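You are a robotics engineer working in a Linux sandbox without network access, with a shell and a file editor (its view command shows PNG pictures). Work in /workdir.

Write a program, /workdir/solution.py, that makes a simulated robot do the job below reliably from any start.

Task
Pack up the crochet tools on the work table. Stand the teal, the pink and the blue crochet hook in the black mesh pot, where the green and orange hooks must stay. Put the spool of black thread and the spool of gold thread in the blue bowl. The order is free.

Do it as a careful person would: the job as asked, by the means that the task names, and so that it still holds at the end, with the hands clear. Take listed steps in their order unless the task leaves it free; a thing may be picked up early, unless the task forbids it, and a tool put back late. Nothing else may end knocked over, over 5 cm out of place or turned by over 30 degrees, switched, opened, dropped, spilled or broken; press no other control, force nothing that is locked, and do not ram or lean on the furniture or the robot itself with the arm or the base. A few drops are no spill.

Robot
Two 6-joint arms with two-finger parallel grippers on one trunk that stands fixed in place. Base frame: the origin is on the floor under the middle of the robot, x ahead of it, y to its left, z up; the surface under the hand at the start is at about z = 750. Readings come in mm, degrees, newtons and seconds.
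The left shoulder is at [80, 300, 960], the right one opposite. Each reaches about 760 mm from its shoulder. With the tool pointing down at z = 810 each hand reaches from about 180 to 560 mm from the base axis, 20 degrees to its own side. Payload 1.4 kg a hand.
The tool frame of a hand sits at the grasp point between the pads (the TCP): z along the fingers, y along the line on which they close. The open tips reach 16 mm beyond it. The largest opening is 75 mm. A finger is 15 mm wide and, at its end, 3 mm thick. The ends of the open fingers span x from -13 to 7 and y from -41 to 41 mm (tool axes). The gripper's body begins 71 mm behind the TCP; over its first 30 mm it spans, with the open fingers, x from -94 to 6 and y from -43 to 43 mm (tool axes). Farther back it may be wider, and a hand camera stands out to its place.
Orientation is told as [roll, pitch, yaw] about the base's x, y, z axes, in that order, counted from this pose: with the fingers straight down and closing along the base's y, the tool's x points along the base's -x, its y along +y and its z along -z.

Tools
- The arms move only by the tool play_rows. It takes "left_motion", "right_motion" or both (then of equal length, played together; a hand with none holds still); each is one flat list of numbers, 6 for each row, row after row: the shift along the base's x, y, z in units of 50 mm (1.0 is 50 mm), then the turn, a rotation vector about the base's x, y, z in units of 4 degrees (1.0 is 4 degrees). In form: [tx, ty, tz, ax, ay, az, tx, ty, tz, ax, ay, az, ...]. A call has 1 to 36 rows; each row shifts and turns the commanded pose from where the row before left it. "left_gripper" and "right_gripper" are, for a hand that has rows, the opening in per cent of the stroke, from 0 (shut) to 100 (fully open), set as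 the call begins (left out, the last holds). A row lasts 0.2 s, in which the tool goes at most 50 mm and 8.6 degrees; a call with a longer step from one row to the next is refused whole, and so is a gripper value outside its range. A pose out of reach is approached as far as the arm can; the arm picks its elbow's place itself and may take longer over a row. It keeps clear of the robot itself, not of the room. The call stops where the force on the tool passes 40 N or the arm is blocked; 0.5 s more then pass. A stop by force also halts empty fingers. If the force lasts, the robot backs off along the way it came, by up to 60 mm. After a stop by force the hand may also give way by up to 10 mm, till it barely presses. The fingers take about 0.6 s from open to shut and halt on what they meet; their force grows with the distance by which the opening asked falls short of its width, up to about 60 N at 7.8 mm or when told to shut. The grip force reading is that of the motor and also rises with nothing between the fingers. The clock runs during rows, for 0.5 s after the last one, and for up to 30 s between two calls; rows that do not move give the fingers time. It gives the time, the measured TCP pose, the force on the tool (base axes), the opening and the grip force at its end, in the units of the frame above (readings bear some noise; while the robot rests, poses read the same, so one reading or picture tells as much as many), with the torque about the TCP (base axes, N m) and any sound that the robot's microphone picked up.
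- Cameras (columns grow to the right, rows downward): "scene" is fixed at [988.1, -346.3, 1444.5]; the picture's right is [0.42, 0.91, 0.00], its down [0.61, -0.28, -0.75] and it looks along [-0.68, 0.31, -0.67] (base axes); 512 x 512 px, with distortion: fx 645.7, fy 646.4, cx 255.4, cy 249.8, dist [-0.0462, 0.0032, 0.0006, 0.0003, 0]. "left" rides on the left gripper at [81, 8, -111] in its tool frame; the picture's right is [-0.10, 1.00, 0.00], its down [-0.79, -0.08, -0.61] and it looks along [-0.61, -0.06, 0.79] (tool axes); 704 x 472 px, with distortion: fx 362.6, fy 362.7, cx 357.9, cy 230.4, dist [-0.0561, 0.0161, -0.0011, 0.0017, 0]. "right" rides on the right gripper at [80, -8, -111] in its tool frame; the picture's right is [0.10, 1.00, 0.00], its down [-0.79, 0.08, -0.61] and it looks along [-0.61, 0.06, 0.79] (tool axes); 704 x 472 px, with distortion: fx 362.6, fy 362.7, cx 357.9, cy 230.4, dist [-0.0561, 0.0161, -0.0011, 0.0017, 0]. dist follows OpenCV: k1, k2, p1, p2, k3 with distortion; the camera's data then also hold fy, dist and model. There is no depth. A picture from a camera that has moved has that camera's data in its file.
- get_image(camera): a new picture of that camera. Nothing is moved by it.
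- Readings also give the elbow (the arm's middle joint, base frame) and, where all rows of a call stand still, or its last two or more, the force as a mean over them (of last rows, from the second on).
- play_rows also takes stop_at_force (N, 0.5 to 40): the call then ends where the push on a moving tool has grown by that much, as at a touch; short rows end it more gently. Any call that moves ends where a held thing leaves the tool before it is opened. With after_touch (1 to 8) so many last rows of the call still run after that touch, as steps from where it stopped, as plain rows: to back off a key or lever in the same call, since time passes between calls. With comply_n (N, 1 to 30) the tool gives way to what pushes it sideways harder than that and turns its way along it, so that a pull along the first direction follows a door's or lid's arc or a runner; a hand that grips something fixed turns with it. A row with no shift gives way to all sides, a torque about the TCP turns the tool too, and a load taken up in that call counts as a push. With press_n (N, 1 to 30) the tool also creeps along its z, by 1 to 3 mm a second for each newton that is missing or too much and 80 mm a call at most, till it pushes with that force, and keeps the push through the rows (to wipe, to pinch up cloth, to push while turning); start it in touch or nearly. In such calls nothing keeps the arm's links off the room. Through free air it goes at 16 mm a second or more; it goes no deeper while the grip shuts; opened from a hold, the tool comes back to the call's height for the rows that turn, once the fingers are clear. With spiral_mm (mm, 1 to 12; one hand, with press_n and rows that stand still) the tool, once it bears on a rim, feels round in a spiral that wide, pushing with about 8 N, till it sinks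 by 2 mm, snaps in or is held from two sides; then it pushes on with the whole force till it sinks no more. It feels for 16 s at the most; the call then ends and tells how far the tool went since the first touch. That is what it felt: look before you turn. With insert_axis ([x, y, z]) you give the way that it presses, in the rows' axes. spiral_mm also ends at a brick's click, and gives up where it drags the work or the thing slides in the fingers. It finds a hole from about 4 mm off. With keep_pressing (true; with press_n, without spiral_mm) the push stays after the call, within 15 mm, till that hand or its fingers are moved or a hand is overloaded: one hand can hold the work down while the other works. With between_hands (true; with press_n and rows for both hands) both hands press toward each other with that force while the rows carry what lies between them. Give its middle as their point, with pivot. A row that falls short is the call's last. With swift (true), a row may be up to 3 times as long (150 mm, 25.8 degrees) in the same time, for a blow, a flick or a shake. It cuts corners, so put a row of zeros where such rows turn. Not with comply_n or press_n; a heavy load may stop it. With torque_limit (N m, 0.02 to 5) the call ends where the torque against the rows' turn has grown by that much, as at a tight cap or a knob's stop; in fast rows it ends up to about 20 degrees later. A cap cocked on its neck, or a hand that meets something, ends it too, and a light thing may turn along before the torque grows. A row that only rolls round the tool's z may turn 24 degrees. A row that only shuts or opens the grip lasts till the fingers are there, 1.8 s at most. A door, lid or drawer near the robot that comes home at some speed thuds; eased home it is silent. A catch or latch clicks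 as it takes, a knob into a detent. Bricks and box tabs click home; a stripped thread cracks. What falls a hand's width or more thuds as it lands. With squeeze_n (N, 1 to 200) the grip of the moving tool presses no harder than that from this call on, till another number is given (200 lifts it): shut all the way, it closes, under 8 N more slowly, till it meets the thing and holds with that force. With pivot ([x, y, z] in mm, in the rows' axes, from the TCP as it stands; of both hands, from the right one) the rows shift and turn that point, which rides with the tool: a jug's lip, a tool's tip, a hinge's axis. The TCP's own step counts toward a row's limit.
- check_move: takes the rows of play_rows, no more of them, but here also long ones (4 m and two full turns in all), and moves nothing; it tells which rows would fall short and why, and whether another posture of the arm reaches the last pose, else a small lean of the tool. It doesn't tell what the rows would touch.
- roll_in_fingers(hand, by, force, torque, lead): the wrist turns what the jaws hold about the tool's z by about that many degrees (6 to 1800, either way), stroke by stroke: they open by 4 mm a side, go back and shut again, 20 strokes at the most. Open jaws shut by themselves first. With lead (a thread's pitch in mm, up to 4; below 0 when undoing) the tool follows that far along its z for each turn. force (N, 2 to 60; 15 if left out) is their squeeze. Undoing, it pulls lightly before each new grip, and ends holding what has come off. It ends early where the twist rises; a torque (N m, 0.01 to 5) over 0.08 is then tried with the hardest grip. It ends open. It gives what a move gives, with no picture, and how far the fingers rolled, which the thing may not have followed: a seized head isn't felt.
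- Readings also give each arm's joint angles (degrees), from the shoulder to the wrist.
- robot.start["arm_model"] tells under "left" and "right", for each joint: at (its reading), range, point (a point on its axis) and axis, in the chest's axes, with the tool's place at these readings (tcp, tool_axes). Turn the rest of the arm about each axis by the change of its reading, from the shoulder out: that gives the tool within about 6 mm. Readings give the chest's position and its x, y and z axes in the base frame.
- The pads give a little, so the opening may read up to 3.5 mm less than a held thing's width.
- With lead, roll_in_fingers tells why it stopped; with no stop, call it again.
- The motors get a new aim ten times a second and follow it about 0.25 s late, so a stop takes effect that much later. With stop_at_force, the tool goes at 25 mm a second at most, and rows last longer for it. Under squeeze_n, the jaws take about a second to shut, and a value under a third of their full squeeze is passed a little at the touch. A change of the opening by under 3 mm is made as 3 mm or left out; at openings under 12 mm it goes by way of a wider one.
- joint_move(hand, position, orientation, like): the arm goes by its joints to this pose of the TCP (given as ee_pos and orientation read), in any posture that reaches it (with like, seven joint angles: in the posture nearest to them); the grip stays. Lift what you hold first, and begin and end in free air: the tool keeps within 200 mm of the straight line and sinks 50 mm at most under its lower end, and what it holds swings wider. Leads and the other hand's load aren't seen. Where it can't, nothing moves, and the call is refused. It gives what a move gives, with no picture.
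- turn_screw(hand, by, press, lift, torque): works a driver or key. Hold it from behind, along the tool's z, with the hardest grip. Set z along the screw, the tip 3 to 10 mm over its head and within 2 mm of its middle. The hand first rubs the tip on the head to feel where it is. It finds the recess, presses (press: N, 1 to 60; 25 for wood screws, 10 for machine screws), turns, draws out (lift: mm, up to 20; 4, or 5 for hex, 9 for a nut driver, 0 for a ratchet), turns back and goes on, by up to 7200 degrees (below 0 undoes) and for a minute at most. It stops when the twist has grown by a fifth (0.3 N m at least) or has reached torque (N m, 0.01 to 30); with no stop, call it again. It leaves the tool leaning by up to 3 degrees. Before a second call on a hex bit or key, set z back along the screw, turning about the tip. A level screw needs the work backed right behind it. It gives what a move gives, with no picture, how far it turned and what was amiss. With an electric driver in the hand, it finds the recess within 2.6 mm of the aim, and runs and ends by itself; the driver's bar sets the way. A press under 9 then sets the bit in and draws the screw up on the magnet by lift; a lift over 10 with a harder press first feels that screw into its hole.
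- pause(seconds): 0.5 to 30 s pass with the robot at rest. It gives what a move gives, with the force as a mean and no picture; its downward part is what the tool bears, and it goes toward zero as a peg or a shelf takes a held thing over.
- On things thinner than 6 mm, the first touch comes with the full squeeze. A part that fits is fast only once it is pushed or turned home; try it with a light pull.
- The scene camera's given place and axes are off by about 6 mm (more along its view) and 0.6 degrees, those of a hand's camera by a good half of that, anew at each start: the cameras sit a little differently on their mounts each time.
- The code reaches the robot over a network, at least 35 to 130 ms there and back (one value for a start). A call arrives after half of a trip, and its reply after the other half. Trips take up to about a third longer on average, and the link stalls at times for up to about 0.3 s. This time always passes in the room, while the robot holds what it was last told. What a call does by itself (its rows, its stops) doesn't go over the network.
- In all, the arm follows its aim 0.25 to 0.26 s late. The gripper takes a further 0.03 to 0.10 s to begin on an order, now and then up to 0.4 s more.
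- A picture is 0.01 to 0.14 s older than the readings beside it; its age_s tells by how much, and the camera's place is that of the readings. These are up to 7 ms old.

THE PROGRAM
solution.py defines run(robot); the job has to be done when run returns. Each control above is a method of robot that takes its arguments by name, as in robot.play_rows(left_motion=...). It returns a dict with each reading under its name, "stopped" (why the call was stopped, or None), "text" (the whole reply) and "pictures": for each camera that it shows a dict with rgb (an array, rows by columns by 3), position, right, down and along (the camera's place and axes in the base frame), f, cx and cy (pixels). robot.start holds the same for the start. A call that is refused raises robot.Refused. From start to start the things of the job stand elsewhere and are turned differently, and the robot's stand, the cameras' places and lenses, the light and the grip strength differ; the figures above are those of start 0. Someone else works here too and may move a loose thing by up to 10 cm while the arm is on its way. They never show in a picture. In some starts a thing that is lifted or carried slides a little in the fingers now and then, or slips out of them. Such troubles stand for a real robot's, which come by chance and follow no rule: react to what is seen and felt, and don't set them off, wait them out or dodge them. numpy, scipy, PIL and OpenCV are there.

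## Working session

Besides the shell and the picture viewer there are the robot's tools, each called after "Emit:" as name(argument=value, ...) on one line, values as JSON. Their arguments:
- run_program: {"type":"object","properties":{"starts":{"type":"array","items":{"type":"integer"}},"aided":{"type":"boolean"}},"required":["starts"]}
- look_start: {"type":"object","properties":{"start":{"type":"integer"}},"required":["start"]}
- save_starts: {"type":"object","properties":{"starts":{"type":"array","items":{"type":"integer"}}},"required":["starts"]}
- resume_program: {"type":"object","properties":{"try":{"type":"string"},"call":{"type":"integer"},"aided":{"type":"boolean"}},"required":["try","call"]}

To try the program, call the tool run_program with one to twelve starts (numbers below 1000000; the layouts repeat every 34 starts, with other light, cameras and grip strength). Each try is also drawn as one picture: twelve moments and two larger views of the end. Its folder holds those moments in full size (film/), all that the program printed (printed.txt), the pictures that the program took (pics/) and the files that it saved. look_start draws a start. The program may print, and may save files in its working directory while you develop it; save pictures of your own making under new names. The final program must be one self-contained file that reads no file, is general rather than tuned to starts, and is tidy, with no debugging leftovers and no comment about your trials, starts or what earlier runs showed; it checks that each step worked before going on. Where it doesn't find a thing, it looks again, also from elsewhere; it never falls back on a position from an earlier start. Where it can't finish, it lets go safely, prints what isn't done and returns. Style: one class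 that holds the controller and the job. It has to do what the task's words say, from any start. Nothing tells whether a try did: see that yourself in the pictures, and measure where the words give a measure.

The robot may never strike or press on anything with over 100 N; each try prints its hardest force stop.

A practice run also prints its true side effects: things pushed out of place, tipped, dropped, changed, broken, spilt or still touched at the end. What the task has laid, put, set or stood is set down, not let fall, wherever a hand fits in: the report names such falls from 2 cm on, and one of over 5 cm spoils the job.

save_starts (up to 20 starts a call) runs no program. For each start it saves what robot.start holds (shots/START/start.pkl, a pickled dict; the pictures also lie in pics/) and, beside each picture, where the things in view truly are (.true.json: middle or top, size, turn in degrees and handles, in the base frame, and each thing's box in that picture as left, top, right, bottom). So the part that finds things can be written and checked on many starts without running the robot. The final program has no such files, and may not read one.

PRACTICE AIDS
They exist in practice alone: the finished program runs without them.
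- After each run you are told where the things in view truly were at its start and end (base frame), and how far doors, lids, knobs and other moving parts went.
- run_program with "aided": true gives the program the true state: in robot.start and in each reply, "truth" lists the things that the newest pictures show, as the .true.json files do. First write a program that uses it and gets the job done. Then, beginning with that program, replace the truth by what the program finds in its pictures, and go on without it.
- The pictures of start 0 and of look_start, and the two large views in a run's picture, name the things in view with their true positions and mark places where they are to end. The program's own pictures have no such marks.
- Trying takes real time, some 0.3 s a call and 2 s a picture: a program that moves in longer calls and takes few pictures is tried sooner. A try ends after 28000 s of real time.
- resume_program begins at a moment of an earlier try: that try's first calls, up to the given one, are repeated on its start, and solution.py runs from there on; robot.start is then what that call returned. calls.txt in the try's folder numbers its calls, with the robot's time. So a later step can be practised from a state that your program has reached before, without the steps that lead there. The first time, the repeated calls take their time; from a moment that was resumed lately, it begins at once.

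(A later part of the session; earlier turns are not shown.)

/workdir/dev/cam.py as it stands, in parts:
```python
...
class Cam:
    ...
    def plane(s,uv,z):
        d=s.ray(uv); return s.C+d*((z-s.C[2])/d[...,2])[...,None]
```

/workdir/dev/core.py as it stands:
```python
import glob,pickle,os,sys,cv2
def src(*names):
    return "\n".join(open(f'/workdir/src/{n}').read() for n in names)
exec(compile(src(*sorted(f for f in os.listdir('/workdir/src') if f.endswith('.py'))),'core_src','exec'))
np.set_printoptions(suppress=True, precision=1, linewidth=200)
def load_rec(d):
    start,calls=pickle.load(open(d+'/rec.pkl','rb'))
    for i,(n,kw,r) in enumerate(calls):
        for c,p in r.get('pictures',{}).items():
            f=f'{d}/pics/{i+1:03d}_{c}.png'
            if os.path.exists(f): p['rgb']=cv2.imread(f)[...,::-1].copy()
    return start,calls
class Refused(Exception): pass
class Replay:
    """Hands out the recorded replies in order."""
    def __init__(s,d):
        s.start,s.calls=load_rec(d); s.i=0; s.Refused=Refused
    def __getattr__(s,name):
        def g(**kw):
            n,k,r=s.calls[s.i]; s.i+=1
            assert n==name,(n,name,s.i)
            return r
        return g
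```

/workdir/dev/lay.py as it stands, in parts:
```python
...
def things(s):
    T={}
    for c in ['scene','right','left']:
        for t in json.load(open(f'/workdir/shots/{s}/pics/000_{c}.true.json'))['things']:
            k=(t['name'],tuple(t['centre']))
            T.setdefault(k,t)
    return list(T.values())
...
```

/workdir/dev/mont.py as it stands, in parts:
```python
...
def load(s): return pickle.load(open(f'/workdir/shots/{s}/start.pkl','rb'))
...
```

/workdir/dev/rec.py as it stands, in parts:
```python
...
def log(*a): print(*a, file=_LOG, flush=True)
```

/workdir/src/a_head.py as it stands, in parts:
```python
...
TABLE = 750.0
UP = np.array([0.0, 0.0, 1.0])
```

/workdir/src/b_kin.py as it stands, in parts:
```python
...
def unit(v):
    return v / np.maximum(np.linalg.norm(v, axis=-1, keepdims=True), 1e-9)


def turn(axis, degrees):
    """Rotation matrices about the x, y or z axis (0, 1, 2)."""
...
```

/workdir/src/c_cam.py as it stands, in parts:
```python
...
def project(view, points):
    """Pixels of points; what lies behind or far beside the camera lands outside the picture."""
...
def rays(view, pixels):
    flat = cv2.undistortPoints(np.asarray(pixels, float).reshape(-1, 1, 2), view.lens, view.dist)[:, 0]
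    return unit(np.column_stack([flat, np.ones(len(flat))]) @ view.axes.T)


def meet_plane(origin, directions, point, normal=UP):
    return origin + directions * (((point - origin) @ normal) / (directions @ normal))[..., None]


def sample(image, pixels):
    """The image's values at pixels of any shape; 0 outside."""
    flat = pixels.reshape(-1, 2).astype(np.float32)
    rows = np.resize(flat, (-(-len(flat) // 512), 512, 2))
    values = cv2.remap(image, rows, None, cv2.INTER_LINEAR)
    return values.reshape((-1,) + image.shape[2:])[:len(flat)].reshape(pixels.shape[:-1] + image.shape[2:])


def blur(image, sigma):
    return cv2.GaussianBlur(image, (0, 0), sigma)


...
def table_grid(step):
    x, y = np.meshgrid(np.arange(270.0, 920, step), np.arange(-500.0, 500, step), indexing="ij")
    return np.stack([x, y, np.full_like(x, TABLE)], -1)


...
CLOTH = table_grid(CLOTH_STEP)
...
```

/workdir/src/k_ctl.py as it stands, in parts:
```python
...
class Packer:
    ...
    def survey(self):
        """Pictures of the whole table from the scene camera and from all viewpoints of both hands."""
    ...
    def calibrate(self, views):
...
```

Emit:
run_program(starts=[0,7,8,15,16,25,31,20])

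```text
start 0: the program ran to its end; ended at 45 s after 29 calls; force stops 0; side effects: none; picture: runs/007_start0/film.png
truly, at the start (base frame, mm): crochet hook middle [460.0, 104.0, 752.0], turned 97.0 degrees; hook pot middle [570.0, -270.0, 799.0], turned 0.0 degrees; crochet hook middle [386.0, -252.0, 752.0], turned -90.0 degrees; crochet hook middle [371.0, -84.0, 753.0], turned -85.0 degrees; thread spool middle [674.0, -76.0, 778.0], turned 114.0 degrees; sorting bowl middle [473.0, -145.0, 773.0], turned 93.0 degrees; thread spool middle [510.0, 39.0, 778.0], turned 123.0 degrees; crochet hook middle [561.0, -260.0, 817.0], turned 95.0 degrees; crochet hook middle [577.0, -259.0, 817.0], turned 96.0 degrees; yarn end middle [642.0, -262.0, 751.0]; banded yarn skein middle [612.0, -145.0, 774.0]; fringed eye patch middle [646.0, 229.0, 752.0], its own corners [[531.0, 176.0, 752.0], [728.0, 124.0, 752.0], [765.0, 266.0, 752.0], [573.0, 341.0, 752.0]], 100% lying open; part-used yarn skein middle [686.0, -178.0, 769.0]; wool needle middle [515.0, -10.0, 751.0], turned 158.0 degrees; yarn skein middle [603.0, -41.0, 770.0]; yarn tangle middle [710.0, -112.0, 762.0]
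truly, at the end (base frame, mm): crochet hook middle [460.0, 104.0, 752.0], turned 97.0 degrees; hook pot middle [570.0, -270.0, 799.0], turned 0.0 degrees; crochet hook middle [386.0, -252.0, 752.0], turned -90.0 degrees; crochet hook middle [371.0, -84.0, 753.0], turned -85.0 degrees; thread spool middle [674.0, -76.0, 778.0], turned 114.0 degrees; sorting bowl middle [473.0, -145.0, 773.0], turned 93.0 degrees; thread spool middle [510.0, 39.0, 778.0], turned 123.0 degrees; crochet hook middle [561.0, -260.0, 817.0], turned 95.0 degrees; crochet hook middle [577.0, -259.0, 817.0], turned 96.0 degrees; yarn end middle [642.0, -262.0, 751.0]; banded yarn skein middle [612.0, -145.0, 774.0]; fringed eye patch middle [646.0, 229.0, 752.0], its own corners [[531.0, 176.0, 752.0], [728.0, 124.0, 752.0], [765.0, 266.0, 752.0], [573.0, 341.0, 752.0]], 100% lying open; wool needle middle [515.0, -10.0, 751.0], turned 158.0 degrees; part-used yarn skein middle [686.0, -178.0, 769.0]

start 7: the program ran to its end; ended at 46 s after 29 calls; force stops 0; side effects: none; picture: runs/007_start7/film.png
truly, at the start (base frame, mm): crochet hook middle [570.0, 74.0, 752.0], turned 90.0 degrees; hook pot middle [670.0, -270.0, 799.0], turned 0.0 degrees; crochet hook middle [477.0, -165.0, 752.0], turned -100.0 degrees; crochet hook middle [522.0, 128.0, 753.0], turned 95.0 degrees; thread spool middle [762.0, -30.0, 778.0], turned 138.0 degrees; sorting bowl middle [563.0, -109.0, 773.0], turned -1.0 degrees; thread spool middle [678.0, 24.0, 778.0], turned 88.0 degrees; crochet hook middle [661.0, -260.0, 817.0], turned 95.0 degrees; crochet hook middle [677.0, -259.0, 817.0], turned 96.0 degrees; banded yarn skein middle [712.0, -145.0, 774.0]; yarn end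 middle [742.0, -262.0, 751.0]; fringed eye patch middle [746.0, 229.0, 752.0], its own corners [[631.0, 176.0, 752.0], [828.0, 124.0, 752.0], [865.0, 266.0, 752.0], [673.0, 341.0, 752.0]], 100% lying open; wool needle middle [615.0, -10.0, 751.0], turned 158.0 degrees; yarn skein middle [703.0, -41.0, 770.0]; part-used yarn skein middle [786.0, -178.0, 769.0]
truly, at the end (base frame, mm): crochet hook middle [570.0, 74.0, 752.0], turned 90.0 degrees; hook pot middle [670.0, -270.0, 799.0], turned 0.0 degrees; crochet hook middle [477.0, -165.0, 752.0], turned -100.0 degrees; crochet hook middle [522.0, 128.0, 753.0], turned 95.0 degrees; thread spool middle [762.0, -30.0, 778.0], turned 138.0 degrees; sorting bowl middle [563.0, -109.0, 773.0], turned -1.0 degrees; thread spool middle [678.0, 24.0, 778.0], turned 88.0 degrees; crochet hook middle [661.0, -260.0, 817.0], turned 95.0 degrees; crochet hook middle [677.0, -259.0, 817.0], turned 96.0 degrees

start 8: the program ran to its end; ended at 45 s after 29 calls; force stops 0; side effects: none; picture: runs/007_start8/film.png
truly, at the start (base frame, mm): crochet hook middle [548.0, 158.0, 752.0], turned 94.0 degrees; hook pot middle [620.0, -220.0, 799.0], turned 0.0 degrees; crochet hook middle [473.0, 63.0, 752.0], turned 99.0 degrees; crochet hook middle [521.0, 164.0, 753.0], turned 78.0 degrees; thread spool middle [753.0, -25.0, 778.0], turned -86.0 degrees; sorting bowl middle [525.0, -97.0, 773.0], turned -97.0 degrees; thread spool middle [633.0, 113.0, 778.0], turned -14.0 degrees; crochet hook middle [611.0, -210.0, 817.0], turned 95.0 degrees; crochet hook middle [627.0, -209.0, 817.0], turned 96.0 degrees; fringed eye patch middle [696.0, 279.0, 752.0], its own corners [[581.0, 226.0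, 752.0], [778.0, 174.0, 752.0], [815.0, 316.0, 752.0], [623.0, 391.0, 752.0]], 100% lying open; yarn end middle [692.0, -212.0, 751.0]; wool needle middle [565.0, 40.0, 751.0], turned 158.0 degrees; banded yarn skein middle [662.0, -95.0, 774.0]; part-used yarn skein middle [736.0, -128.0, 769.0]; yarn skein middle [653.0, 9.0, 770.0]; yarn tangle middle [760.0, -62.0, 762.0]
truly, at the end (base frame, mm): crochet hook middle [548.0, 158.0, 752.0], turned 94.0 degrees; hook pot middle [620.0, -220.0, 799.0], turned 0.0 degrees; crochet hook middle [473.0, 63.0, 752.0], turned 99.0 degrees; crochet hook middle [521.0, 164.0, 753.0], turned 78.0 degrees; thread spool middle [753.0, -25.0, 778.0], turned -86.0 degrees; sorting bowl middle [525.0, -97.0, 773.0], turned -97.0 degrees; thread spool middle [633.0, 113.0, 778.0], turned -14.0 degrees; crochet hook middle [611.0, -210.0, 817.0], turned 95.0 degrees; crochet hook middle [627.0, -209.0, 817.0], turned 96.0 degrees; fringed eye patch middle [696.0, 279.0, 752.0], its own corners [[581.0, 226.0, 752.0], [778.0, 174.0, 752.0], [815.0, 316.0, 752.0], [623.0, 391.0, 752.0]], 100% lying open; yarn end middle [692.0, -212.0, 751.0]

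start 15: the program ran to its end; ended at 45 s after 29 calls; force stops 0; side effects: none; picture: runs/007_start15/film.png
truly, at the start (base frame, mm): crochet hook middle [545.0, 95.0, 752.0], turned 96.0 degrees; hook pot middle [620.0, -270.0, 799.0], turned 0.0 degrees; crochet hook middle [458.0, 40.0, 752.0], turned 91.0 degrees; crochet hook middle [480.0, 45.0, 753.0], turned 90.0 degrees; thread spool middle [716.0, -76.0, 778.0], turned -4.0 degrees; sorting bowl middle [525.0, -119.0, 773.0], turned -162.0 degrees; thread spool middle [695.0, 51.0, 778.0], turned -164.0 degrees; crochet hook middle [611.0, -260.0, 817.0], turned 95.0 degrees; crochet hook middle [627.0, -259.0, 817.0], turned 96.0 degrees; yarn end middle [692.0, -262.0, 751.0]; banded yarn skein middle [662.0, -145.0, 774.0]; fringed eye patch middle [696.0, 229.0, 752.0], its own corners [[581.0, 176.0, 752.0], [778.0, 124.0, 752.0], [815.0, 266.0, 752.0], [623.0, 341.0, 752.0]], 100% lying open; wool needle middle [565.0, -10.0, 751.0], turned 158.0 degrees; part-used yarn skein middle [736.0, -178.0, 769.0]; yarn skein middle [653.0, -41.0, 770.0]; yarn tangle middle [760.0, -112.0, 762.0]
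truly, at the end (base frame, mm): crochet hook middle [545.0, 95.0, 752.0], turned 96.0 degrees; hook pot middle [620.0, -270.0, 799.0], turned 0.0 degrees; crochet hook middle [458.0, 40.0, 752.0], turned 91.0 degrees; crochet hook middle [480.0, 45.0, 753.0], turned 90.0 degrees; thread spool middle [716.0, -76.0, 778.0], turned -4.0 degrees; sorting bowl middle [525.0, -119.0, 773.0], turned -162.0 degrees; thread spool middle [695.0, 51.0, 778.0], turned -164.0 degrees; crochet hook middle [611.0, -260.0, 817.0], turned 95.0 degrees; crochet hook middle [627.0, -259.0, 817.0], turned 96.0 degrees; banded yarn skein middle [662.0, -145.0, 774.0]; fringed eye patch middle [696.0, 229.0, 752.0], its own corners [[581.0, 176.0, 752.0], [778.0, 124.0, 752.0], [815.0, 266.0, 752.0], [623.0, 341.0, 752.0]], 100% lying open

start 16: the program ran to its end; ended at 45 s after 29 calls; force stops 0; side effects: none; picture: runs/007_start16/film.png
truly, at the start (base frame, mm): crochet hook middle [470.0, 74.0, 752.0], turned 90.0 degrees; hook pot middle [570.0, -270.0, 799.0], turned 0.0 degrees; crochet hook middle [378.0, 19.0, 752.0], turned 88.0 degrees; crochet hook middle [461.0, 64.0, 753.0], turned 89.0 degrees; thread spool middle [602.0, 38.0, 778.0], turned -169.0 degrees; sorting bowl middle [468.0, -151.0, 773.0], turned -80.0 degrees; thread spool middle [483.0, 177.0, 778.0], turned 3.0 degrees; crochet hook middle [561.0, -260.0, 817.0], turned 95.0 degrees; crochet hook middle [577.0, -259.0, 817.0], turned 96.0 degrees; yarn end middle [642.0, -262.0, 751.0]; banded yarn skein middle [612.0, -145.0, 774.0]; fringed eye patch middle [646.0, 229.0, 752.0], its own corners [[531.0, 176.0, 752.0], [728.0, 124.0, 752.0], [765.0, 266.0, 752.0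], [573.0, 341.0, 752.0]], 100% lying open; part-used yarn skein middle [686.0, -178.0, 769.0]; wool needle middle [515.0, -10.0, 751.0], turned 158.0 degrees; yarn skein middle [603.0, -41.0, 770.0]; yarn tangle middle [710.0, -112.0, 762.0]
truly, at the end (base frame, mm): crochet hook middle [470.0, 74.0, 752.0], turned 90.0 degrees; hook pot middle [570.0, -270.0, 799.0], turned 0.0 degrees; crochet hook middle [378.0, 19.0, 752.0], turned 88.0 degrees; crochet hook middle [461.0, 64.0, 753.0], turned 89.0 degrees; thread spool middle [602.0, 38.0, 778.0], turned -169.0 degrees; sorting bowl middle [468.0, -151.0, 773.0], turned -80.0 degrees; thread spool middle [483.0, 177.0, 778.0], turned 3.0 degrees; crochet hook middle [561.0, -260.0, 817.0], turned 95.0 degrees; crochet hook middle [577.0, -259.0, 817.0], turned 96.0 degrees; yarn end middle [642.0, -262.0, 751.0]; banded yarn skein middle [612.0, -145.0, 774.0]; fringed eye patch middle [646.0, 229.0, 752.0], its own corners [[531.0, 176.0, 752.0], [728.0, 124.0, 752.0], [765.0, 266.0, 752.0], [573.0, 341.0, 752.0]], 100% lying open; wool needle middle [515.0, -10.0, 751.0], turned 158.0 degrees; part-used yarn skein middle [686.0, -178.0, 769.0]

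start 25: the program ran to its end; ended at 45 s after 29 calls; force stops 0; side effects: none; picture: runs/007_start25/film.png
truly, at the start (base frame, mm): crochet hook middle [520.0, 124.0, 752.0], turned 90.0 degrees; hook pot middle [620.0, -220.0, 799.0], turned 0.0 degrees; crochet hook middle [440.0, 75.0, 752.0], turned 90.0 degrees; crochet hook middle [405.0, 72.0, 753.0], turned 89.0 degrees; thread spool middle [740.0, -27.0, 778.0], turned -137.0 degrees; sorting bowl middle [527.0, -62.0, 773.0], turned 7.0 degrees; thread spool middle [684.0, 130.0, 778.0], turned 98.0 degrees; crochet hook middle [611.0, -210.0, 817.0], turned 95.0 degrees; crochet hook middle [627.0, -209.0, 817.0], turned 96.0 degrees; fringed eye patch middle [696.0, 279.0, 752.0], its own corners [[581.0, 226.0, 752.0], [778.0, 174.0, 752.0], [815.0, 316.0, 752.0], [623.0, 391.0, 752.0]], 100% lying open; yarn end middle [692.0, -212.0, 751.0]; wool needle middle [565.0, 40.0, 751.0], turned 158.0 degrees; banded yarn skein middle [662.0, -95.0, 774.0]; part-used yarn skein middle [736.0, -128.0, 769.0]; yarn skein middle [653.0, 9.0, 770.0]; yarn tangle middle [760.0, -62.0, 762.0]
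truly, at the end (base frame, mm): crochet hook middle [520.0, 124.0, 752.0], turned 90.0 degrees; hook pot middle [620.0, -220.0, 799.0], turned 0.0 degrees; crochet hook middle [440.0, 75.0, 752.0], turned 90.0 degrees; crochet hook middle [405.0, 72.0, 753.0], turned 89.0 degrees; thread spool middle [740.0, -27.0, 778.0], turned -137.0 degrees; sorting bowl middle [527.0, -62.0, 773.0], turned 7.0 degrees; thread spool middle [684.0, 130.0, 778.0], turned 98.0 degrees; crochet hook middle [611.0, -210.0, 817.0], turned 95.0 degrees; crochet hook middle [627.0, -209.0, 817.0], turned 96.0 degrees; fringed eye patch middle [696.0, 279.0, 752.0], its own corners [[581.0, 226.0, 752.0], [778.0, 174.0, 752.0], [815.0, 316.0, 752.0], [623.0, 391.0, 752.0]], 100% lying open; wool needle middle [565.0, 40.0, 751.0], turned 158.0 degrees; yarn end middle [692.0, -212.0, 751.0]

start 31: the program ran to its end; ended at 45 s after 29 calls; force stops 0; side effects: none; picture: runs/007_start31/film.png
truly, at the start (base frame, mm): crochet hook middle [570.0, 174.0, 752.0], turned 90.0 degrees; hook pot middle [670.0, -170.0, 799.0], turned 0.0 degrees; crochet hook middle [466.0, 164.0, 752.0], turned 88.0 degrees; crochet hook middle [548.0, 57.0, 753.0], turned -10.0 degrees; thread spool middle [773.0, 25.0, 778.0], turned -84.0 degrees; sorting bowl middle [560.0, -40.0, 773.0], turned 0.0 degrees; thread spool middle [769.0, 127.0, 778.0], turned 114.0 degrees; crochet hook middle [661.0, -160.0, 817.0], turned 95.0 degrees; crochet hook middle [677.0, -159.0, 817.0], turned 96.0 degrees; wool needle middle [615.0, 90.0, 751.0], turned 158.0 degrees; fringed eye patch middle [746.0, 329.0, 752.0], its own corners [[631.0, 276.0, 752.0], [828.0, 224.0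, 752.0], [865.0, 366.0, 752.0], [673.0, 441.0, 752.0]], 100% lying open; yarn end middle [742.0, -162.0, 751.0]; yarn skein middle [703.0, 59.0, 770.0]; banded yarn skein middle [712.0, -45.0, 774.0]
truly, at the end (base frame, mm): crochet hook middle [570.0, 174.0, 752.0], turned 90.0 degrees; hook pot middle [670.0, -170.0, 799.0], turned 0.0 degrees; crochet hook middle [466.0, 164.0, 752.0], turned 88.0 degrees; crochet hook middle [548.0, 57.0, 753.0], turned -10.0 degrees; thread spool middle [773.0, 25.0, 778.0], turned -84.0 degrees; sorting bowl middle [560.0, -40.0, 773.0], turned 0.0 degrees; thread spool middle [769.0, 127.0, 778.0], turned 114.0 degrees; crochet hook middle [661.0, -160.0, 817.0], turned 95.0 degrees; crochet hook middle [677.0, -159.0, 817.0], turned 96.0 degrees; wool needle middle [615.0, 90.0, 751.0], turned 158.0 degrees

start 20: the program ran to its end; ended at 45 s after 29 calls; force stops 0; side effects: none; picture: runs/007_start20/film.png
truly, at the start (base frame, mm): crochet hook middle [570.0, 174.0, 752.0], turned 90.0 degrees; hook pot middle [670.0, -170.0, 799.0], turned 0.0 degrees; crochet hook middle [474.0, -8.0, 752.0], turned -87.0 degrees; crochet hook middle [542.0, 204.0, 753.0], turned 100.0 degrees; thread spool middle [724.0, 180.0, 778.0], turned 124.0 degrees; sorting bowl middle [578.0, 9.0, 773.0], turned 92.0 degrees; thread spool middle [749.0, 131.0, 778.0], turned -14.0 degrees; crochet hook middle [661.0, -160.0, 817.0], turned 95.0 degrees; crochet hook middle [677.0, -159.0, 817.0], turned 96.0 degrees; wool needle middle [615.0, 90.0, 751.0], turned 158.0 degrees; fringed eye patch middle [746.0, 329.0, 752.0], its own corners [[631.0, 276.0, 752.0], [828.0, 224.0, 752.0], [865.0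, 366.0, 752.0], [673.0, 441.0, 752.0]], 100% lying open; yarn end middle [742.0, -162.0, 751.0]; yarn skein middle [703.0, 59.0, 770.0]; banded yarn skein middle [712.0, -45.0, 774.0]
truly, at the end (base frame, mm): crochet hook middle [570.0, 174.0, 752.0], turned 90.0 degrees; hook pot middle [670.0, -170.0, 799.0], turned 0.0 degrees; crochet hook middle [474.0, -8.0, 752.0], turned -87.0 degrees; crochet hook middle [542.0, 204.0, 753.0], turned 100.0 degrees; thread spool middle [724.0, 180.0, 778.0], turned 124.0 degrees; sorting bowl middle [578.0, 9.0, 773.0], turned 92.0 degrees; thread spool middle [749.0, 131.0, 778.0], turned -14.0 degrees; crochet hook middle [661.0, -160.0, 817.0], turned 95.0 degrees; crochet hook middle [677.0, -159.0, 817.0], turned 96.0 degrees; wool needle middle [615.0, 90.0, 751.0], turned 158.0 degrees
```

```bash
cd /workdir && mkdir -p cache && cat > dev/cal.py <<'EOF'
from core import *
import time
def one(d):
    r=Replay(d); m=Packer(r); views=m.survey(); t=time.time(); m.calibrate(views)
    s=d.split('start')[-1]
    m.robot=None
    pickle.dump((m.__dict__,views),open(f'cache/s{s}.pkl','wb'))
    print(d,'placed',m.placed,round(time.time()-t),'L',m.calibration['left'][:9],'R',m.calibration['right'][:9],flush=True)
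for d in sys.argv[1:]: one(d)
EOF
export OMP_NUM_THREADS=1 OPENBLAS_NUM_THREADS=1
python dev/cal.py runs/006_start4 runs/007_start{0,7,8,15} & python dev/cal.py runs/006_start12 runs/007_start{16,25,31,20}; wait; du -sh cache
```

```text
4.0K	cacheTraceback (most recent call last):
  File "/workdir/dev/cal.py", line 9, in <module>
    for d in sys.argv[1:]: one(d)
                           ~~~^^^
  File "/workdir/dev/cal.py", line 4, in one
    r=Replay(d); m=Packer(r); views=m.survey(); t=time.time(); m.calibrate(views)
                                    ~~~~~~~~^^
  File "core_src", line 469, in survey
  File "core_src", line 448, in photograph
  File "core_src", line 154, in make_view
KeyError: 'rgb'
Traceback (most recent call last):
  File "/workdir/dev/cal.py", line 9, in <module>
    for d in sys.argv[1:]: one(d)
                           ~~~^^^
  File "/workdir/dev/cal.py", line 4, in one
    r=Replay(d); m=Packer(r); views=m.survey(); t=time.time(); m.calibrate(views)
                                    ~~~~~~~~^^
  File "core_src", line 469, in survey
  File "core_src", line 448, in photograph
  File "core_src", line 154, in make_view
KeyError: 'rgb'
```

```bash
cd /workdir && ls runs/007_start0/pics | head -12; head -8 runs/007_start0/calls.txt | cut -c1-150; python -c "
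import pickle
s,c=pickle.load(open('runs/007_start0/rec.pkl','rb')); print([n for n,_,_ in c][:8])"
```

```text
000_left.json
000_left.png
000_right.json
000_right.png
000_scene.json
000_scene.png
003_scene.json
003_scene.png
005_left.json
005_left.png
008_left.json
008_left.png
1 2.0 s play_rows
2 4.0 s play_rows
3 4.0 s get_image
4 7.6 s play_rows
5 7.7 s get_image
6 10.1 s play_rows
7 10.2 s get_image
8 13.2 s play_rows
['play_rows', 'play_rows', 'get_image', 'play_rows', 'get_image', 'play_rows', 'get_image', 'play_rows']
```

```bash
cd /workdir && python - <<'EOF'
s=open('dev/core.py').read()
a=s.index("    for i,(n,kw,r) in enumerate(calls):"); b=s.index("    return start,calls")
s=s[:a]+'''    files=sorted((f for f in glob.glob(d+'/pics/*.png') if not os.path.basename(f).startswith('000_')),key=lambda f:int(os.path.basename(f).split('_')[0]))
    k=0
    for i,(n,kw,r) in enumerate(calls):
        for c,p in r.get('pictures',{}).items():
            assert files[k].endswith(c+'.png'),(files[k],c)
            p['rgb']=cv2.imread(files[k])[...,::-1].copy(); p['file']=files[k]; k+=1
'''+s[b:]
open('dev/core.py','w').write(s)
EOF
export OMP_NUM_THREADS=1 OPENBLAS_NUM_THREADS=1
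python dev/cal.py runs/006_start4 runs/007_start{0,7,8,15} & python dev/cal.py runs/006_start12 runs/007_start{16,25,31,20}; wait; du -sh cache
```

```text
runs/006_start12 placed 13 10 L [ 0.6 -0.2 -0.8  0.5  2.1 -4.9  4.3 -6.7  1.4] R [-0.1  0.1 -1.1  3.9  1.4 -2.8 13.9  6.6 -3.5]
runs/006_start4 placed 13 10 L [-0.6  0.3 -1.3  4.1 -2.3  5.9 12.4  5.  -1.5] R [ 0.2 -0.9 -0.4 -2.3  1.6  1.6 -8.  -0.  -1.9]
runs/007_start0 placed 13 9 L [-0.6 -0.3 -0.7  1.  -1.6 -0.2 -1.4 -1.6 -1.6] R [-0.7 -0.6 -0.3 -0.7 -0.9 -0.2 -7.9  1.2 -1.3]
runs/007_start16 placed 13 10 L [ 0.3 -0.2 -0.4  0.   3.8  2.2 -5.7 -5.2  2.8] R [-0.3  1.  -2.7  5.1 -0.7  2.6  8.5 -3.4 -3.5]
runs/007_start7 placed 13 10 L [ 0.1 -0.6 -0.2 -1.1  1.3 -1.2  0.7 -9.4  1. ] R [-0.7 -0.7 -0.1 -1.2 -1.  -2.5 -0.  -2.5  0.1]
runs/007_start25 placed 13 10 L [ 0.4 -0.6 -0.7 -2.   1.1 -2.9 -7.6 -3.7 -1.2] R [-0.7 -0.6 -0.3  0.9 -0.2  1.9  2.2  1.  -1.1]
runs/007_start8 placed 13 10 L [ -0.6  -0.8  -0.5  -4.1  -1.5  -3.1 -19.4   0.8  -2.7] R [ 0.2  0.9 -3.5  6.1  1.3  0.5 14.4  2.2 -5.2]
runs/007_start31 placed 13 11 L [-0.3 -0.4 -0.7  1.5  1.7 -1.9  7.  -5.  -2. ] R [ 0.1 -0.4 -0.6 -0.2  0.2  0.8  3.1  2.  -0.6]
runs/007_start15 placed 13 10 L [-0.4 -0.3 -0.8 -0.1 -0.1 -1.4 -1.9 -0.5 -0.2] R [-0.6 -0.6 -0.7  2.7 -1.1  1.8  9.6  1.8 -3.6]
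runs/007_start20 placed 13 10 L [ -0.3  -0.9  -1.1  -3.7  -0.7  -4.2 -18.9  -7.2  -7.3] R [ 0.3 -0.7 -0.3 -0.9  2.9  1.4 -2.6  1.8 -2.1]
185M	cache
```

```bash
cd /workdir && cat >> dev/core.py <<'EOF'
import json
def truth(s):
    from lay import things
    T=things(s%34); out={}
    hooks=[t for t in T if t['name']=='crochet hook']
    for t in hooks:
        w,h=t['size'][1:]
        n=('teal' if w==6 else 'pink' if w==7 else 'blue') if t['tilt']<20 else ('green' if w==6 else 'orange')
        out[n]=t
    sp=[t for t in T if t['name']=='thread spool']
    out['black'],out['gold']=sp if len(sp)==2 else (None,sp[0])
    for t in T:
        if t['name']=='hook pot': out['pot']=t
        if t['name']=='sorting bowl': out['bowl']=t
    return out
def rod_truth(t):
    y,e=np.radians([t['yaw'],t['tilt']]); d=np.array([np.cos(y)*np.cos(e),np.sin(y)*np.cos(e),np.sin(e)])
    return np.array(t['centre'])+np.outer([-1,1],d)*t['size'][0]/2
def cached(s):
    d,views=pickle.load(open(f'/workdir/cache/s{s}.pkl','rb'))
    m=Packer.__new__(Packer); m.__dict__.update(d); return m,views
ALL=[0,4,7,8,12,15,16,20,25,31]
EOF
cat > dev/col.py <<'EOF'
from core import *
for s in ALL:
    m,views=cached(s); T=truth(s)
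    if s==0: print({k:(v['centre'] if v else None) for k,v in T.items()})
    rows={}
    for v in views:
        px=project(v,CLOTH[::6,::6].reshape(-1,3)); ok=(sample((v.hidden==0).astype(np.float32),px)>0.99)&(CLOTH[::6,::6,0].ravel()>450)
        c=sample(v.rgb.astype(np.float32),px)[ok]; c=c[c.mean(1)<np.percentile(c.mean(1),65)]; g=c.mean(0)
        rows.setdefault('cloth_'+v.name,[]).append(g)
        im=(v.rgb*(g.mean()/g)).astype(np.float32); hsv=cv2.cvtColor(im/255,cv2.COLOR_RGB2HSV)
        def add(n,P,best=False):
            px=project(v,P); ok=sample((v.hidden==0).astype(np.float32),px)>0.99
            if ok.mean()<0.6: return
            px=px[ok]
            if best:
                cand=px[:,None]+np.array(np.meshgrid(*[np.arange(-3,4.)]*2)).reshape(2,-1).T
                ch=sample(np.ptp(im,axis=2),cand); px=cand[np.arange(len(px)),ch.argmax(1)]
            c=np.median(sample(im,px),0); rows.setdefault(n,[]).append(cv2.cvtColor(c[None,None]/255,cv2.COLOR_RGB2HSV)[0,0]*[1,100,255])
        for n in ['teal','pink','blue']: add(n,np.linspace(*rod_truth(T[n]),30)[3:-3],True)
        for n in ['green','orange']: add(n,np.linspace(*rod_truth(T[n]),30)[-5:],True)
        for n in ['black','gold']:
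            if T[n]:
                c=np.array(T[n]['centre']); add(n,c+np.outer(np.linspace(-18,0,7),UP)); add(n+'top',c+[0,0,28]+6*np.c_[np.cos(np.arange(6)),np.sin(np.arange(6)),np.zeros(6)])
        c=np.array(T['bowl']['centre']); add('bowl',c+[0,0,23]+40*np.c_[np.cos(np.arange(12)),np.sin(np.arange(12)),np.zeros(12)])
    print('== start',s,' '.join(f"{k} {np.round(np.min(r,0)).astype(int)}-{np.round(np.max(r,0)).astype(int)}" for k,r in rows.items() if k.startswith('cloth')))
    import builtins
    if s==0: tot={}
    for k,r in rows.items():
        if not k.startswith('cloth'): tot.setdefault(k,[]).extend(r)
for k,r in tot.items():
    r=np.array(r); 
    if k in('pink',): r[:,0]=(r[:,0]+90)%360-90
    print(k,len(r),'H',np.percentile(r[:,0],[2,10,50,90,98]),'S',np.percentile(r[:,1],[2,10,50,90,98]),'V',np.percentile(r[:,2],[2,10,50,90,98]))
EOF
python dev/col.py
```

```text
{'teal': [460.0, 104.0, 752.0], 'pink': [386.0, -252.0, 752.0], 'blue': [371.0, -84.0, 753.0], 'orange': [561.0, -260.0, 817.0], 'green': [577.0, -259.0, 817.0], 'black': [674.0, -76.0, 778.0], 'gold': [510.0, 39.0, 778.0], 'pot': [570.0, -270.0, 799.0], 'bowl': [473.0, -145.0, 773.0]}
== start 0 cloth_scene [38 32 30]-[38 32 30] cloth_left [48 42 40]-[75 64 59] cloth_right [55 46 43]-[96 82 77]
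== start 4 cloth_scene [36 33 32]-[36 33 32] cloth_left [35 33 33]-[63 59 58] cloth_right [36 31 30]-[68 58 55]
== start 7 cloth_scene [34 31 31]-[34 31 31] cloth_left [36 29 28]-[53 44 42] cloth_right [32 26 24]-[63 52 49]
== start 8 cloth_scene [45 39 37]-[45 39 37] cloth_left [39 38 39]-[57 53 55] cloth_right [39 35 34]-[60 50 50]
== start 12 cloth_scene [43 36 34]-[43 36 34] cloth_left [33 28 28]-[61 55 55] cloth_right [31 29 30]-[50 46 47]
== start 15 cloth_scene [29 26 27]-[29 26 27] cloth_left [50 43 45]-[75 68 69] cloth_right [44 41 43]-[61 53 54]
== start 16 cloth_scene [46 41 40]-[46 41 40] cloth_left [53 47 46]-[77 68 66] cloth_right [56 47 45]-[84 65 62]
== start 20 cloth_scene [37 32 30]-[37 32 30] cloth_left [43 37 34]-[68 53 49] cloth_right [42 37 34]-[68 54 50]
== start 25 cloth_scene [53 45 42]-[53 45 42] cloth_left [53 48 47]-[71 63 60] cloth_right [37 33 30]-[71 57 52]
== start 31 cloth_scene [38 35 33]-[38 35 33] cloth_left [38 33 30]-[54 44 42] cloth_right [30 29 28]-[48 43 41]
teal 80 H [184.9 187.3 189.9 192.1 193.6] S [36.7 42.8 58.2 74.2 78.4] V [118.6 162.3 195.1 238.3 259.1]
pink 77 H [-66.9 -44.2 -33.5 -27.2 223.5] S [16.8 28.2 37.6 43.7 47.8] V [ 83.4 102.4 171.6 232.7 277.3]
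blue 77 H [211.5 214.9 219.5 221.6 222.8] S [42.5 47.2 59.7 69.7 72.8] V [120.1 168.1 213.  254.8 268.2]
green 58 H [ 27.5  33.3 125.2 191.8 199.1] S [18.4 23.9 34.  63.3 74.5] V [ 46.   65.8 130.  200.  273.8]
orange 62 H [ 21.9  26.9  29.   33.1 156.5] S [34.6 61.2 68.3 81.4 87. ] V [ 48.3  82.5 140.2 170.7 202. ]
black 102 H [  0.8 155.7 254.2 357.3 358.9] S [ 2.1  3.7 14.6 48.2 84.6] V [ 24.4  29.1  45.4 100.4 140.2]
blacktop 89 H [106.5 128.7 170.8 195.9 200.9] S [ 6.1  8.  13.  19.8 25.2] V [186.6 212.5 257.7 274.5 283.8]
gold 79 H [ 25.2  35.9  53.   70.9 149.6] S [16.1 37.9 60.1 69.1 72.8] V [ 54.2  72.  117.3 240.6 263.4]
goldtop 80 H [110.8 140.1 169.7 193.3 197.2] S [ 6.2  8.  12.7 18.7 26.2] V [175.3 215.5 257.  273.4 281.5]
bowl 71 H [182.7 199.6 203.2 205.7 206.9] S [26.8 38.6 44.5 49.8 52.1] V [ 87.8 104.1 154.  218.9 261. ]
```

```bash
cd /workdir && cat > src/d_see.py <<'EOF'
# ---------------------------------------------------------------- finding things

HOOK_LENGTH = 149.0
HOOK_RADIUS = {"teal": 2.0, "pink": 2.2, "blue": 3.0, "green": 2.2, "orange": 2.5}
SPOOL_RADIUS, SPOOL_LENGTH = 10.0, 56.0
BOWL_RADIUS, BOWL_RIM, BOWL_FLOOR = 54.5, TABLE + 46, TABLE + 7
POT_RADIUS, POT_RIM, POT_FLOOR = 40.0, TABLE + 98, TABLE + 4
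CLOTH_TINT = np.array([1.07, 0.975, 0.955])

# Hue, its tolerance and the least saturation of each colour.
HUES = {"teal": (186, 15, 0.3), "pink": (334, 17, 0.25), "blue": (224, 15, 0.35), "green": (125, 42, 0.25),
        "orange": (24, 15, 0.45), "gold": (47, 17, 0.35), "bowl": (205, 19, 0.15)}


def ramp(x, low, high):
    return np.clip((x - low) / (high - low), 0, 1)


def develop(view):
    """Balance a view's colours on the cloth and note the cloth's brightness."""
    pixels = project(view, CLOTH[100::5, ::5].reshape(-1, 3))
    colours = sample(view.rgb.astype(np.float32), pixels)[seen_at(view, pixels)]
    colours = colours[(np.ptp(colours, axis=1) < 0.3 * colours.max(1)) & (colours.mean(1) < 120)]
    cloth = np.median(colours, 0) if len(colours) > 50 else 50 * CLOTH_TINT
    view.level = float(cloth.mean())
    view.colour = blur((view.rgb * (CLOTH_TINT * view.level / cloth)).astype(np.float32), 0.6)
    view.maps = {}


def seen_at(view, pixels):
    return sample(1 - view.hidden, pixels) > 0


def colour_map(view, name):
    """How much each pixel looks like the named colour, from 0 to 1."""
    if name not in view.maps:
        hue, saturation, value = cv2.split(cv2.cvtColor(view.colour, cv2.COLOR_RGB2HSV))
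        level = min(view.level, 60)
        if name == "white":
            likeness = ramp(view.colour.min(2) / level, 1.7, 2.7) * ramp(saturation, 0.42, 0.3)
        elif name == "black":
            likeness = ramp(view.colour[..., 1] / level, 2.0, 1.3) * (1 - colour_map(view, "gold"))
        elif name == "wire":
            grey = np.log(view.colour.min(2) + 10)
            likeness = ramp(cv2.morphologyEx(grey, cv2.MORPH_TOPHAT, np.ones((9, 9))), 0.1, 0.7)
        elif name == "clutter":
            likeness = np.maximum(ramp(value / view.level, 2.0, 2.6), ramp(saturation * value / (value + 30), 0.2, 0.3))
        else:
            centre, tolerance, least = HUES[name]
            likeness = (ramp(np.abs((hue - centre + 180) % 360 - 180), tolerance, 0.6 * tolerance)
                        * ramp(saturation, 0.6 * least, 1.2 * least) * ramp(saturation * value / level, 0.15, 0.5))
        view.maps[name] = (likeness * (1 - view.hidden)).astype(np.float32)
    return view.maps[name]


def look_up(view, name, points):
    """A colour map's values at points in space, and whether the view shows them."""
    pixels = project(view, points)
    return sample(colour_map(view, name), pixels), seen_at(view, pixels)


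def ring(radius, count):
    angles = np.linspace(0, 2 * np.pi, count, endpoint=False)
    return radius * np.column_stack([np.cos(angles), np.sin(angles), np.zeros(count)])


def pixel_span(view, points):
    return np.linalg.norm(points - view.place, axis=-1, keepdims=True) / view.lens[0, 0]


def ridge(views, name, points, direction):
    """Mean contrast of a hook's colour against both sides of it, and the weight of the views that show it."""
    total, weight = 0.0, 0.0
    for view in views:
        span = pixel_span(view, points)
        across = unit(np.cross(direction, points - view.place))
        core, seen = look_up(view, name, points + 0.5 * HOOK_RADIUS[name] * np.multiply.outer([-1, 1], across))
        sides, _ = look_up(view, name, points + np.multiply.outer([-1, 1], across * (HOOK_RADIUS[name] + 3 + 2 * span)))
        share = seen.all(0) / (0.7 + span[..., 0])
        total, weight = total + share * (core.mean(0) - sides.max(0)), weight + share
    return total / np.maximum(weight, 1e-6), weight


def hook_cloud(views, name, plane, inside):
    """Points where a hook's colour is seen: on a plane, or else at the depth on which the views agree."""
    cloud = [np.zeros((0, 3))]
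    for view in views:
        mask = (colour_map(view, name) > 0.5).astype(np.uint8)
        depth = cv2.distanceTransform(mask, cv2.DIST_L2, 3)
        pixels = np.argwhere((depth > 0) & (depth >= cv2.dilate(depth, np.ones((3, 3)))))[:, ::-1]
        if len(pixels):
            directions = rays(view, pixels[::len(pixels) // 200 + 1])
            if plane:
                cloud.append(meet_plane(view.place, directions, *plane))
            else:
                points = view.place + directions[:, None] * np.arange(60.0, 620, 2)[:, None] * (1 + (view.name == "scene"))
                votes = sum(look_up(other, name, points)[0] for other in views if other is not view) * inside(points)
                best = votes.argmax(1)
                cloud.append(points[np.arange(len(best)), best][votes.max(1) > 0.5])
    cloud = np.vstack(cloud)
    return cloud[inside(cloud)]


def centre_hook(views, name, ends, plane):
    """Shift a hook's ends sideways onto the middle of its colour in all views."""
    t = np.linspace(0.04, 0.96, 24)[:, None]
    taps = np.linspace(-1, 1, 17)[:, None]
    for reach in (5.0, 3.5, 3.0):
        direction, points = unit(ends[1] - ends[0]), ends[0] + t * (ends[1] - ends[0])
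        first = unit(np.cross(direction, plane[1] if plane else UP + [1e-3, 0, 0]))
        free = np.array([first] if plane else [first, np.cross(direction, first)])
        rows, offsets = [0.15 * np.eye(2 * len(free))], [np.zeros(2 * len(free))]
        for view in views:
            span = pixel_span(view, points)
            across, offset = unit(np.cross(direction, points - view.place)), taps * (HOOK_RADIUS[name] + reach)
            values, seen = look_up(view, name, points + offset[..., None] * across)
            weight = seen.all(0) * ramp(values.max(0) - values[[0, -1]].max(0), 0.2, 0.7) / (0.5 + span[:, 0])
            rows.append(weight[:, None] * np.hstack([(1 - t) * across @ free.T, t * across @ free.T]))
            offsets.append(weight * (values * offset).sum(0) / (values.sum(0) + 1e-6))
        ends = ends + np.linalg.lstsq(np.vstack(rows), np.concatenate(offsets), rcond=None)[0].reshape(2, -1) @ free
    return ends


def slide_hook(views, name, middles, directions, step):
    """For each line, the stretch of a hook's length that shows its colour best: middles, scores, shares seen."""
    along = np.arange(-HOOK_LENGTH, HOOK_LENGTH, step)
    contrast, weight = ridge(views, name, middles[:, None] + along[:, None] * directions[:, None], directions[:, None])
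    seen = np.minimum(weight / 0.4, 1)
    gain, share = (ndimage.uniform_filter1d(v, int(HOOK_LENGTH / step), mode="constant") for v in ((contrast - 0.2) * seen, seen))
    best = (gain - 1e-5 * np.abs(along)).argmax(1)
    rows = np.arange(len(best))
    return middles + along[best, None] * directions, gain[rows, best] + 0.2 * share[rows, best], share[rows, best]


def find_hook(views, name, inside, plane=None):
    """The best match for a hook among the points that inside() accepts, on a plane (point, normal) if given."""
    cloud = hook_cloud(views, name, plane, inside)
    if len(cloud) < 6:
        return None
    a, b = cloud[np.random.default_rng(0).integers(len(cloud), size=(2, 3000))]
    keep = np.flatnonzero(np.abs(np.linalg.norm(a - b, axis=1) - 85) < 65)[:500]
    if not len(keep):
        return None
    middles, directions = (a + b)[keep] / 2, unit(a - b)[keep]
    middles, scores, _ = slide_hook(views, name, middles, directions, 7.0)
    found = []
    for i in np.argsort(-scores)[:4]:
        ends = centre_hook(views, name, middles[i] + np.outer([-0.5, 0.5], HOOK_LENGTH * directions[i]), plane)
        direction = unit(ends[1:] - ends[:1])
        middle, score, share = slide_hook(views, name, ends.mean(0)[None], direction, 0.5)
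        found.append(Record(ends=middle + np.outer([-0.5, 0.5], HOOK_LENGTH * direction), score=score[0], share=share[0]))
    return max(found, key=lambda hook: hook.score)


def spool_score(views, name, middles, axes):
    """How well spools of the named thread match the views: pale flanges, thread between them, nothing pale around."""
    total, weight = 0.0, 0.0
    for view in views:
        toward = unit(view.place - middles)
        facing = (toward * axes).sum(-1, keepdims=True)
        out = axes * np.where(facing < 0, -1, 1)
        near = unit(toward - facing * axes)
        frame = np.stack([out, near, np.cross(out, near)], -2)
        disc = np.array([(27, 0, 0), (27, 7.5, 0), (27, -7.5, 0), (27, 5, 6), (27, 5, -6), (27, -4, 7), (27, -4, -7)])
        around = np.array([(27, 0, 13), (27, 0, -13), (30, -9, 9), (30, -9, -9), (30, -12.5, 0)])
        flange = np.array([(-26.5, 10, 0), (-26.5, 8, 6), (-26.5, 8, -6)])
        thread = np.array([(t, 8, s) for t in (-18, -6, 6, 17) for s in (-4, 4)])
        (disc, seen), (around, _), (flange, _), (thread, thread_seen) = (
            look_up(view, colour, middles[:, None] + points @ frame)
            for colour, points in (("white", disc), ("white", around), ("white", flange), (name, thread)))
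        share = seen.all(1) * (thread_seen.mean(1) > 0.4) / (0.7 + pixel_span(view, middles)[:, 0])
        body = thread.sum(1) / np.maximum(thread_seen.sum(1), 1)
        total += share * np.stack([disc.mean(1) - around.mean(1), body, flange.mean(1)])
        weight += share
    disc, body, flange = np.maximum(total / (weight + 0.1), 0)
    return disc * np.sqrt(body) * (0.8 + 0.4 * flange)


def find_spool(views, name, cells, lying):
    """The best match for a spool that stands or lies on the given points of the ground."""
    flanges = cells + UP * (SPOOL_RADIUS if lying else SPOOL_LENGTH - 1)
    values, seen = np.sum([look_up(view, "white", flanges) for view in views], 0)
    flanges = flanges[values > (0.3 if lying else 0.5) * np.maximum(seen, 1)]
    if not len(flanges):
        return None
    axes = ring(1, 24) if lying else UP[None]
    middles, axes = (flanges[:, None] - 27 * axes).reshape(-1, 3), np.tile(axes, (len(flanges), 1))
    best = spool_score(views, name, middles, axes).argmax()
    middle, axis = middles[best], axes[best]
    for span in (4.0, 2.5):
        x, y, angle = np.array(np.meshgrid(*[np.linspace(-span, span, 9)] * 2, np.arange(-3, 4) * span if lying else 0)).reshape(3, -1)
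        middles, axes = middle + np.column_stack([x, y, 0 * x]), turn(2, angle) @ axis
        scores = spool_score(views, name, middles, axes)
        weights = np.exp((scores - scores.max()) / 0.04)
        middle, axis = weights @ middles / weights.sum(), unit(weights @ axes)
    return Record(ends=middle + np.outer([-0.5, 0.5], SPOOL_LENGTH * axis), score=scores.max())


def find_rim(views, name, height, inner, outer):
    """The circle at a height that shows a colour at the inner radius and lacks it at the outer ones."""
    cells = table_grid(1.5) + UP * (height - TABLE)
    looks = [(*look_up(view, name, cells), 1 / (0.7 + pixel_span(view, cells)[..., 0])) for view in views]
    weight = sum(seen * share for _, seen, share in looks)
    mean = (sum(value * share for value, _, share in looks) / (weight + 0.05)).astype(np.float32)
    distance = 1.5 * np.hypot(*np.mgrid[-45:46, -45:46])
    inner_band, *outer_bands = (np.exp(-((distance - radius) / 1.8) ** 2) for radius in (inner, *outer))
    kernel = inner_band / inner_band.sum() - sum(band / band.sum() for band in outer_bands) / len(outer_bands)
    scores = cv2.filter2D(mean, -1, kernel, borderType=cv2.BORDER_CONSTANT)
    weights = np.exp((scores - scores.max()) / 0.02) * (scores > 0.9 * scores.max())
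    near = np.linalg.norm(cells - cells.reshape(-1, 3)[scores.argmax()], axis=-1) < 8
    return Record(centre=np.average(cells[near], 0, weights[near] + 1e-9), score=scores.max())


def find_bowl(views):
    return find_rim(views, "bowl", BOWL_RIM, BOWL_RADIUS - 4, [BOWL_RADIUS + 3])


def find_pot(views):
    return find_rim(views, "wire", POT_RIM, POT_RADIUS - 1.5, [POT_RADIUS - 8, POT_RADIUS + 5])


EOF
cat > dev/see1.py <<'EOF'
from core import *
import time
inside=lambda p:(p[...,0]>280)&(p[...,0]<900)&(np.abs(p[...,1])<480)&(p[...,2]>748)&(p[...,2]<905)
def rod_err(e,t):
    if np.linalg.norm(e[0]-t[0])>np.linalg.norm(e[0]-t[1]): e=e[::-1]
    d=unit(t[1]-t[0]); x=e-t; al=x@d
    return f"lat {np.linalg.norm(x-np.outer(al,d),axis=1)} al {al.mean():.1f} mid {x.mean(0)}"
if __name__=='__main__':
  for s in eval(sys.argv[1]):
    m,views=cached(s); T=truth(s); t0=time.time()
    for v in views: develop(v)
    print('== start',s)
    for n in ['teal','pink','blue']:
        t=time.time(); h=find_hook(views,n,inside,(UP*(TABLE+HOOK_RADIUS[n]),UP)); print(' ',n,f'{h.score:.2f} {h.share:.2f}',rod_err(h.ends,rod_truth(T[n])),f'{time.time()-t:.1f}s')
    t=time.time(); b=find_bowl(views); p=find_pot(views); print(f'  bowl {b.score:.2f}',(b.centre-T['bowl']['centre'])[:2],f'pot {p.score:.2f}',(p.centre-T['pot']['centre'])[:2],f'{time.time()-t:.1f}s')
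    inpot=lambda q:(np.linalg.norm((q-p.centre)[...,:2],axis=-1)<65)&(q[...,2]>750)&(q[...,2]<905)
    for n in ['green','orange']:
        t=time.time(); h=find_hook(views,n,inpot); print(' ',n,h and f'{h.score:.2f} {h.share:.2f} '+rod_err(h.ends,rod_truth(T[n])),f'{time.time()-t:.1f}s')
    for n in ['black','gold']:
        t=time.time(); h=find_spool(views,n,table_grid(3).reshape(-1,3),False); print(' ',n,f'{h.score:.2f}',h.ends.mean(0)-T[n]['centre'] if T[n] else h.ends.mean(0),f'{time.time()-t:.1f}s')
EOF
python dev/see1.py "[0,4,8]"
```

```text
== start 0
  teal 0.91 1.00 lat [4.5 3.6] al -2.3 mid [-3.7 -2.8  0. ] 0.2s
  pink 0.90 1.00 lat [3. 4.] al -0.3 mid [-3.5  0.3  0.2] 0.2s
  blue 0.89 1.00 lat [4.3 3.1] al -0.7 mid [-3.7  0.4  0. ] 0.2s
  bowl 0.54 [-5.6 -2. ] pot 0.37 [-4.7  1.2] 0.9s
  green 0.37 1.00 lat [5.3 4.7] al 1.0 mid [-5.1  0.6  0.4] 0.2s
  orange 0.86 1.00 lat [4.3 4.6] al -1.0 mid [-4.4 -1.  -0.8] 0.4s
  black 0.68 [-5.2 -2.   0. ] 0.7s
  gold 0.78 [-3.8 -2.2  0. ] 0.4s
== start 4
  teal 0.74 1.00 lat [2.3 2.2] al -0.3 mid [-0.5 -2.2  0. ] 0.2s
  pink 0.75 1.00 lat [1.  1.6] al -3.2 mid [ 0.1 -3.2  0.2] 0.2s
  blue 0.86 1.00 lat [0.3 0.6] al -3.1 mid [-0.1 -3.1  0. ] 0.2s
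  bowl 0.54 [ 0.2 -3.5] pot 0.40 [1.8 0.7] 0.8s
  green 0.27 1.00 lat [0.9 1.7] al 3.5 mid [1.  1.5 3.2] 0.2s
  orange 0.84 1.00 lat [2.4 2.5] al -1.3 mid [ 2.  -1.7 -0.3] 0.4s
  black 0.66 [ 0.2 -2.   0. ] 0.7s
  gold 0.79 [ 0.5 -2.   0. ] 0.4s
== start 8
  teal 0.88 1.00 lat [1.3 2.4] al 1.7 mid [1.8 1.8 0. ] 0.2s
  pink 0.86 1.00 lat [2.2 1.6] al 2.8 mid [1.5 3.  0.2] 0.2s
  blue 0.83 1.00 lat [0.2 0.1] al 1.8 mid [0.5 1.7 0. ] 0.2s
  bowl 0.45 [ 0.1 -0.2] pot 0.42 [1.7 2.8] 0.7s
  green 0.45 1.00 lat [2.3 2.5] al 1.3 mid [1.3 2.3 0. ] 0.2s
  orange 0.86 1.00 lat [2.2 2.2] al -0.8 mid [ 1.9  0.5 -1.2] 0.4s
  black 0.74 [ 2.6  0.7 -0. ] 0.6s
  gold 0.80 [ 2.2  1.9 -0. ] 0.4s
```

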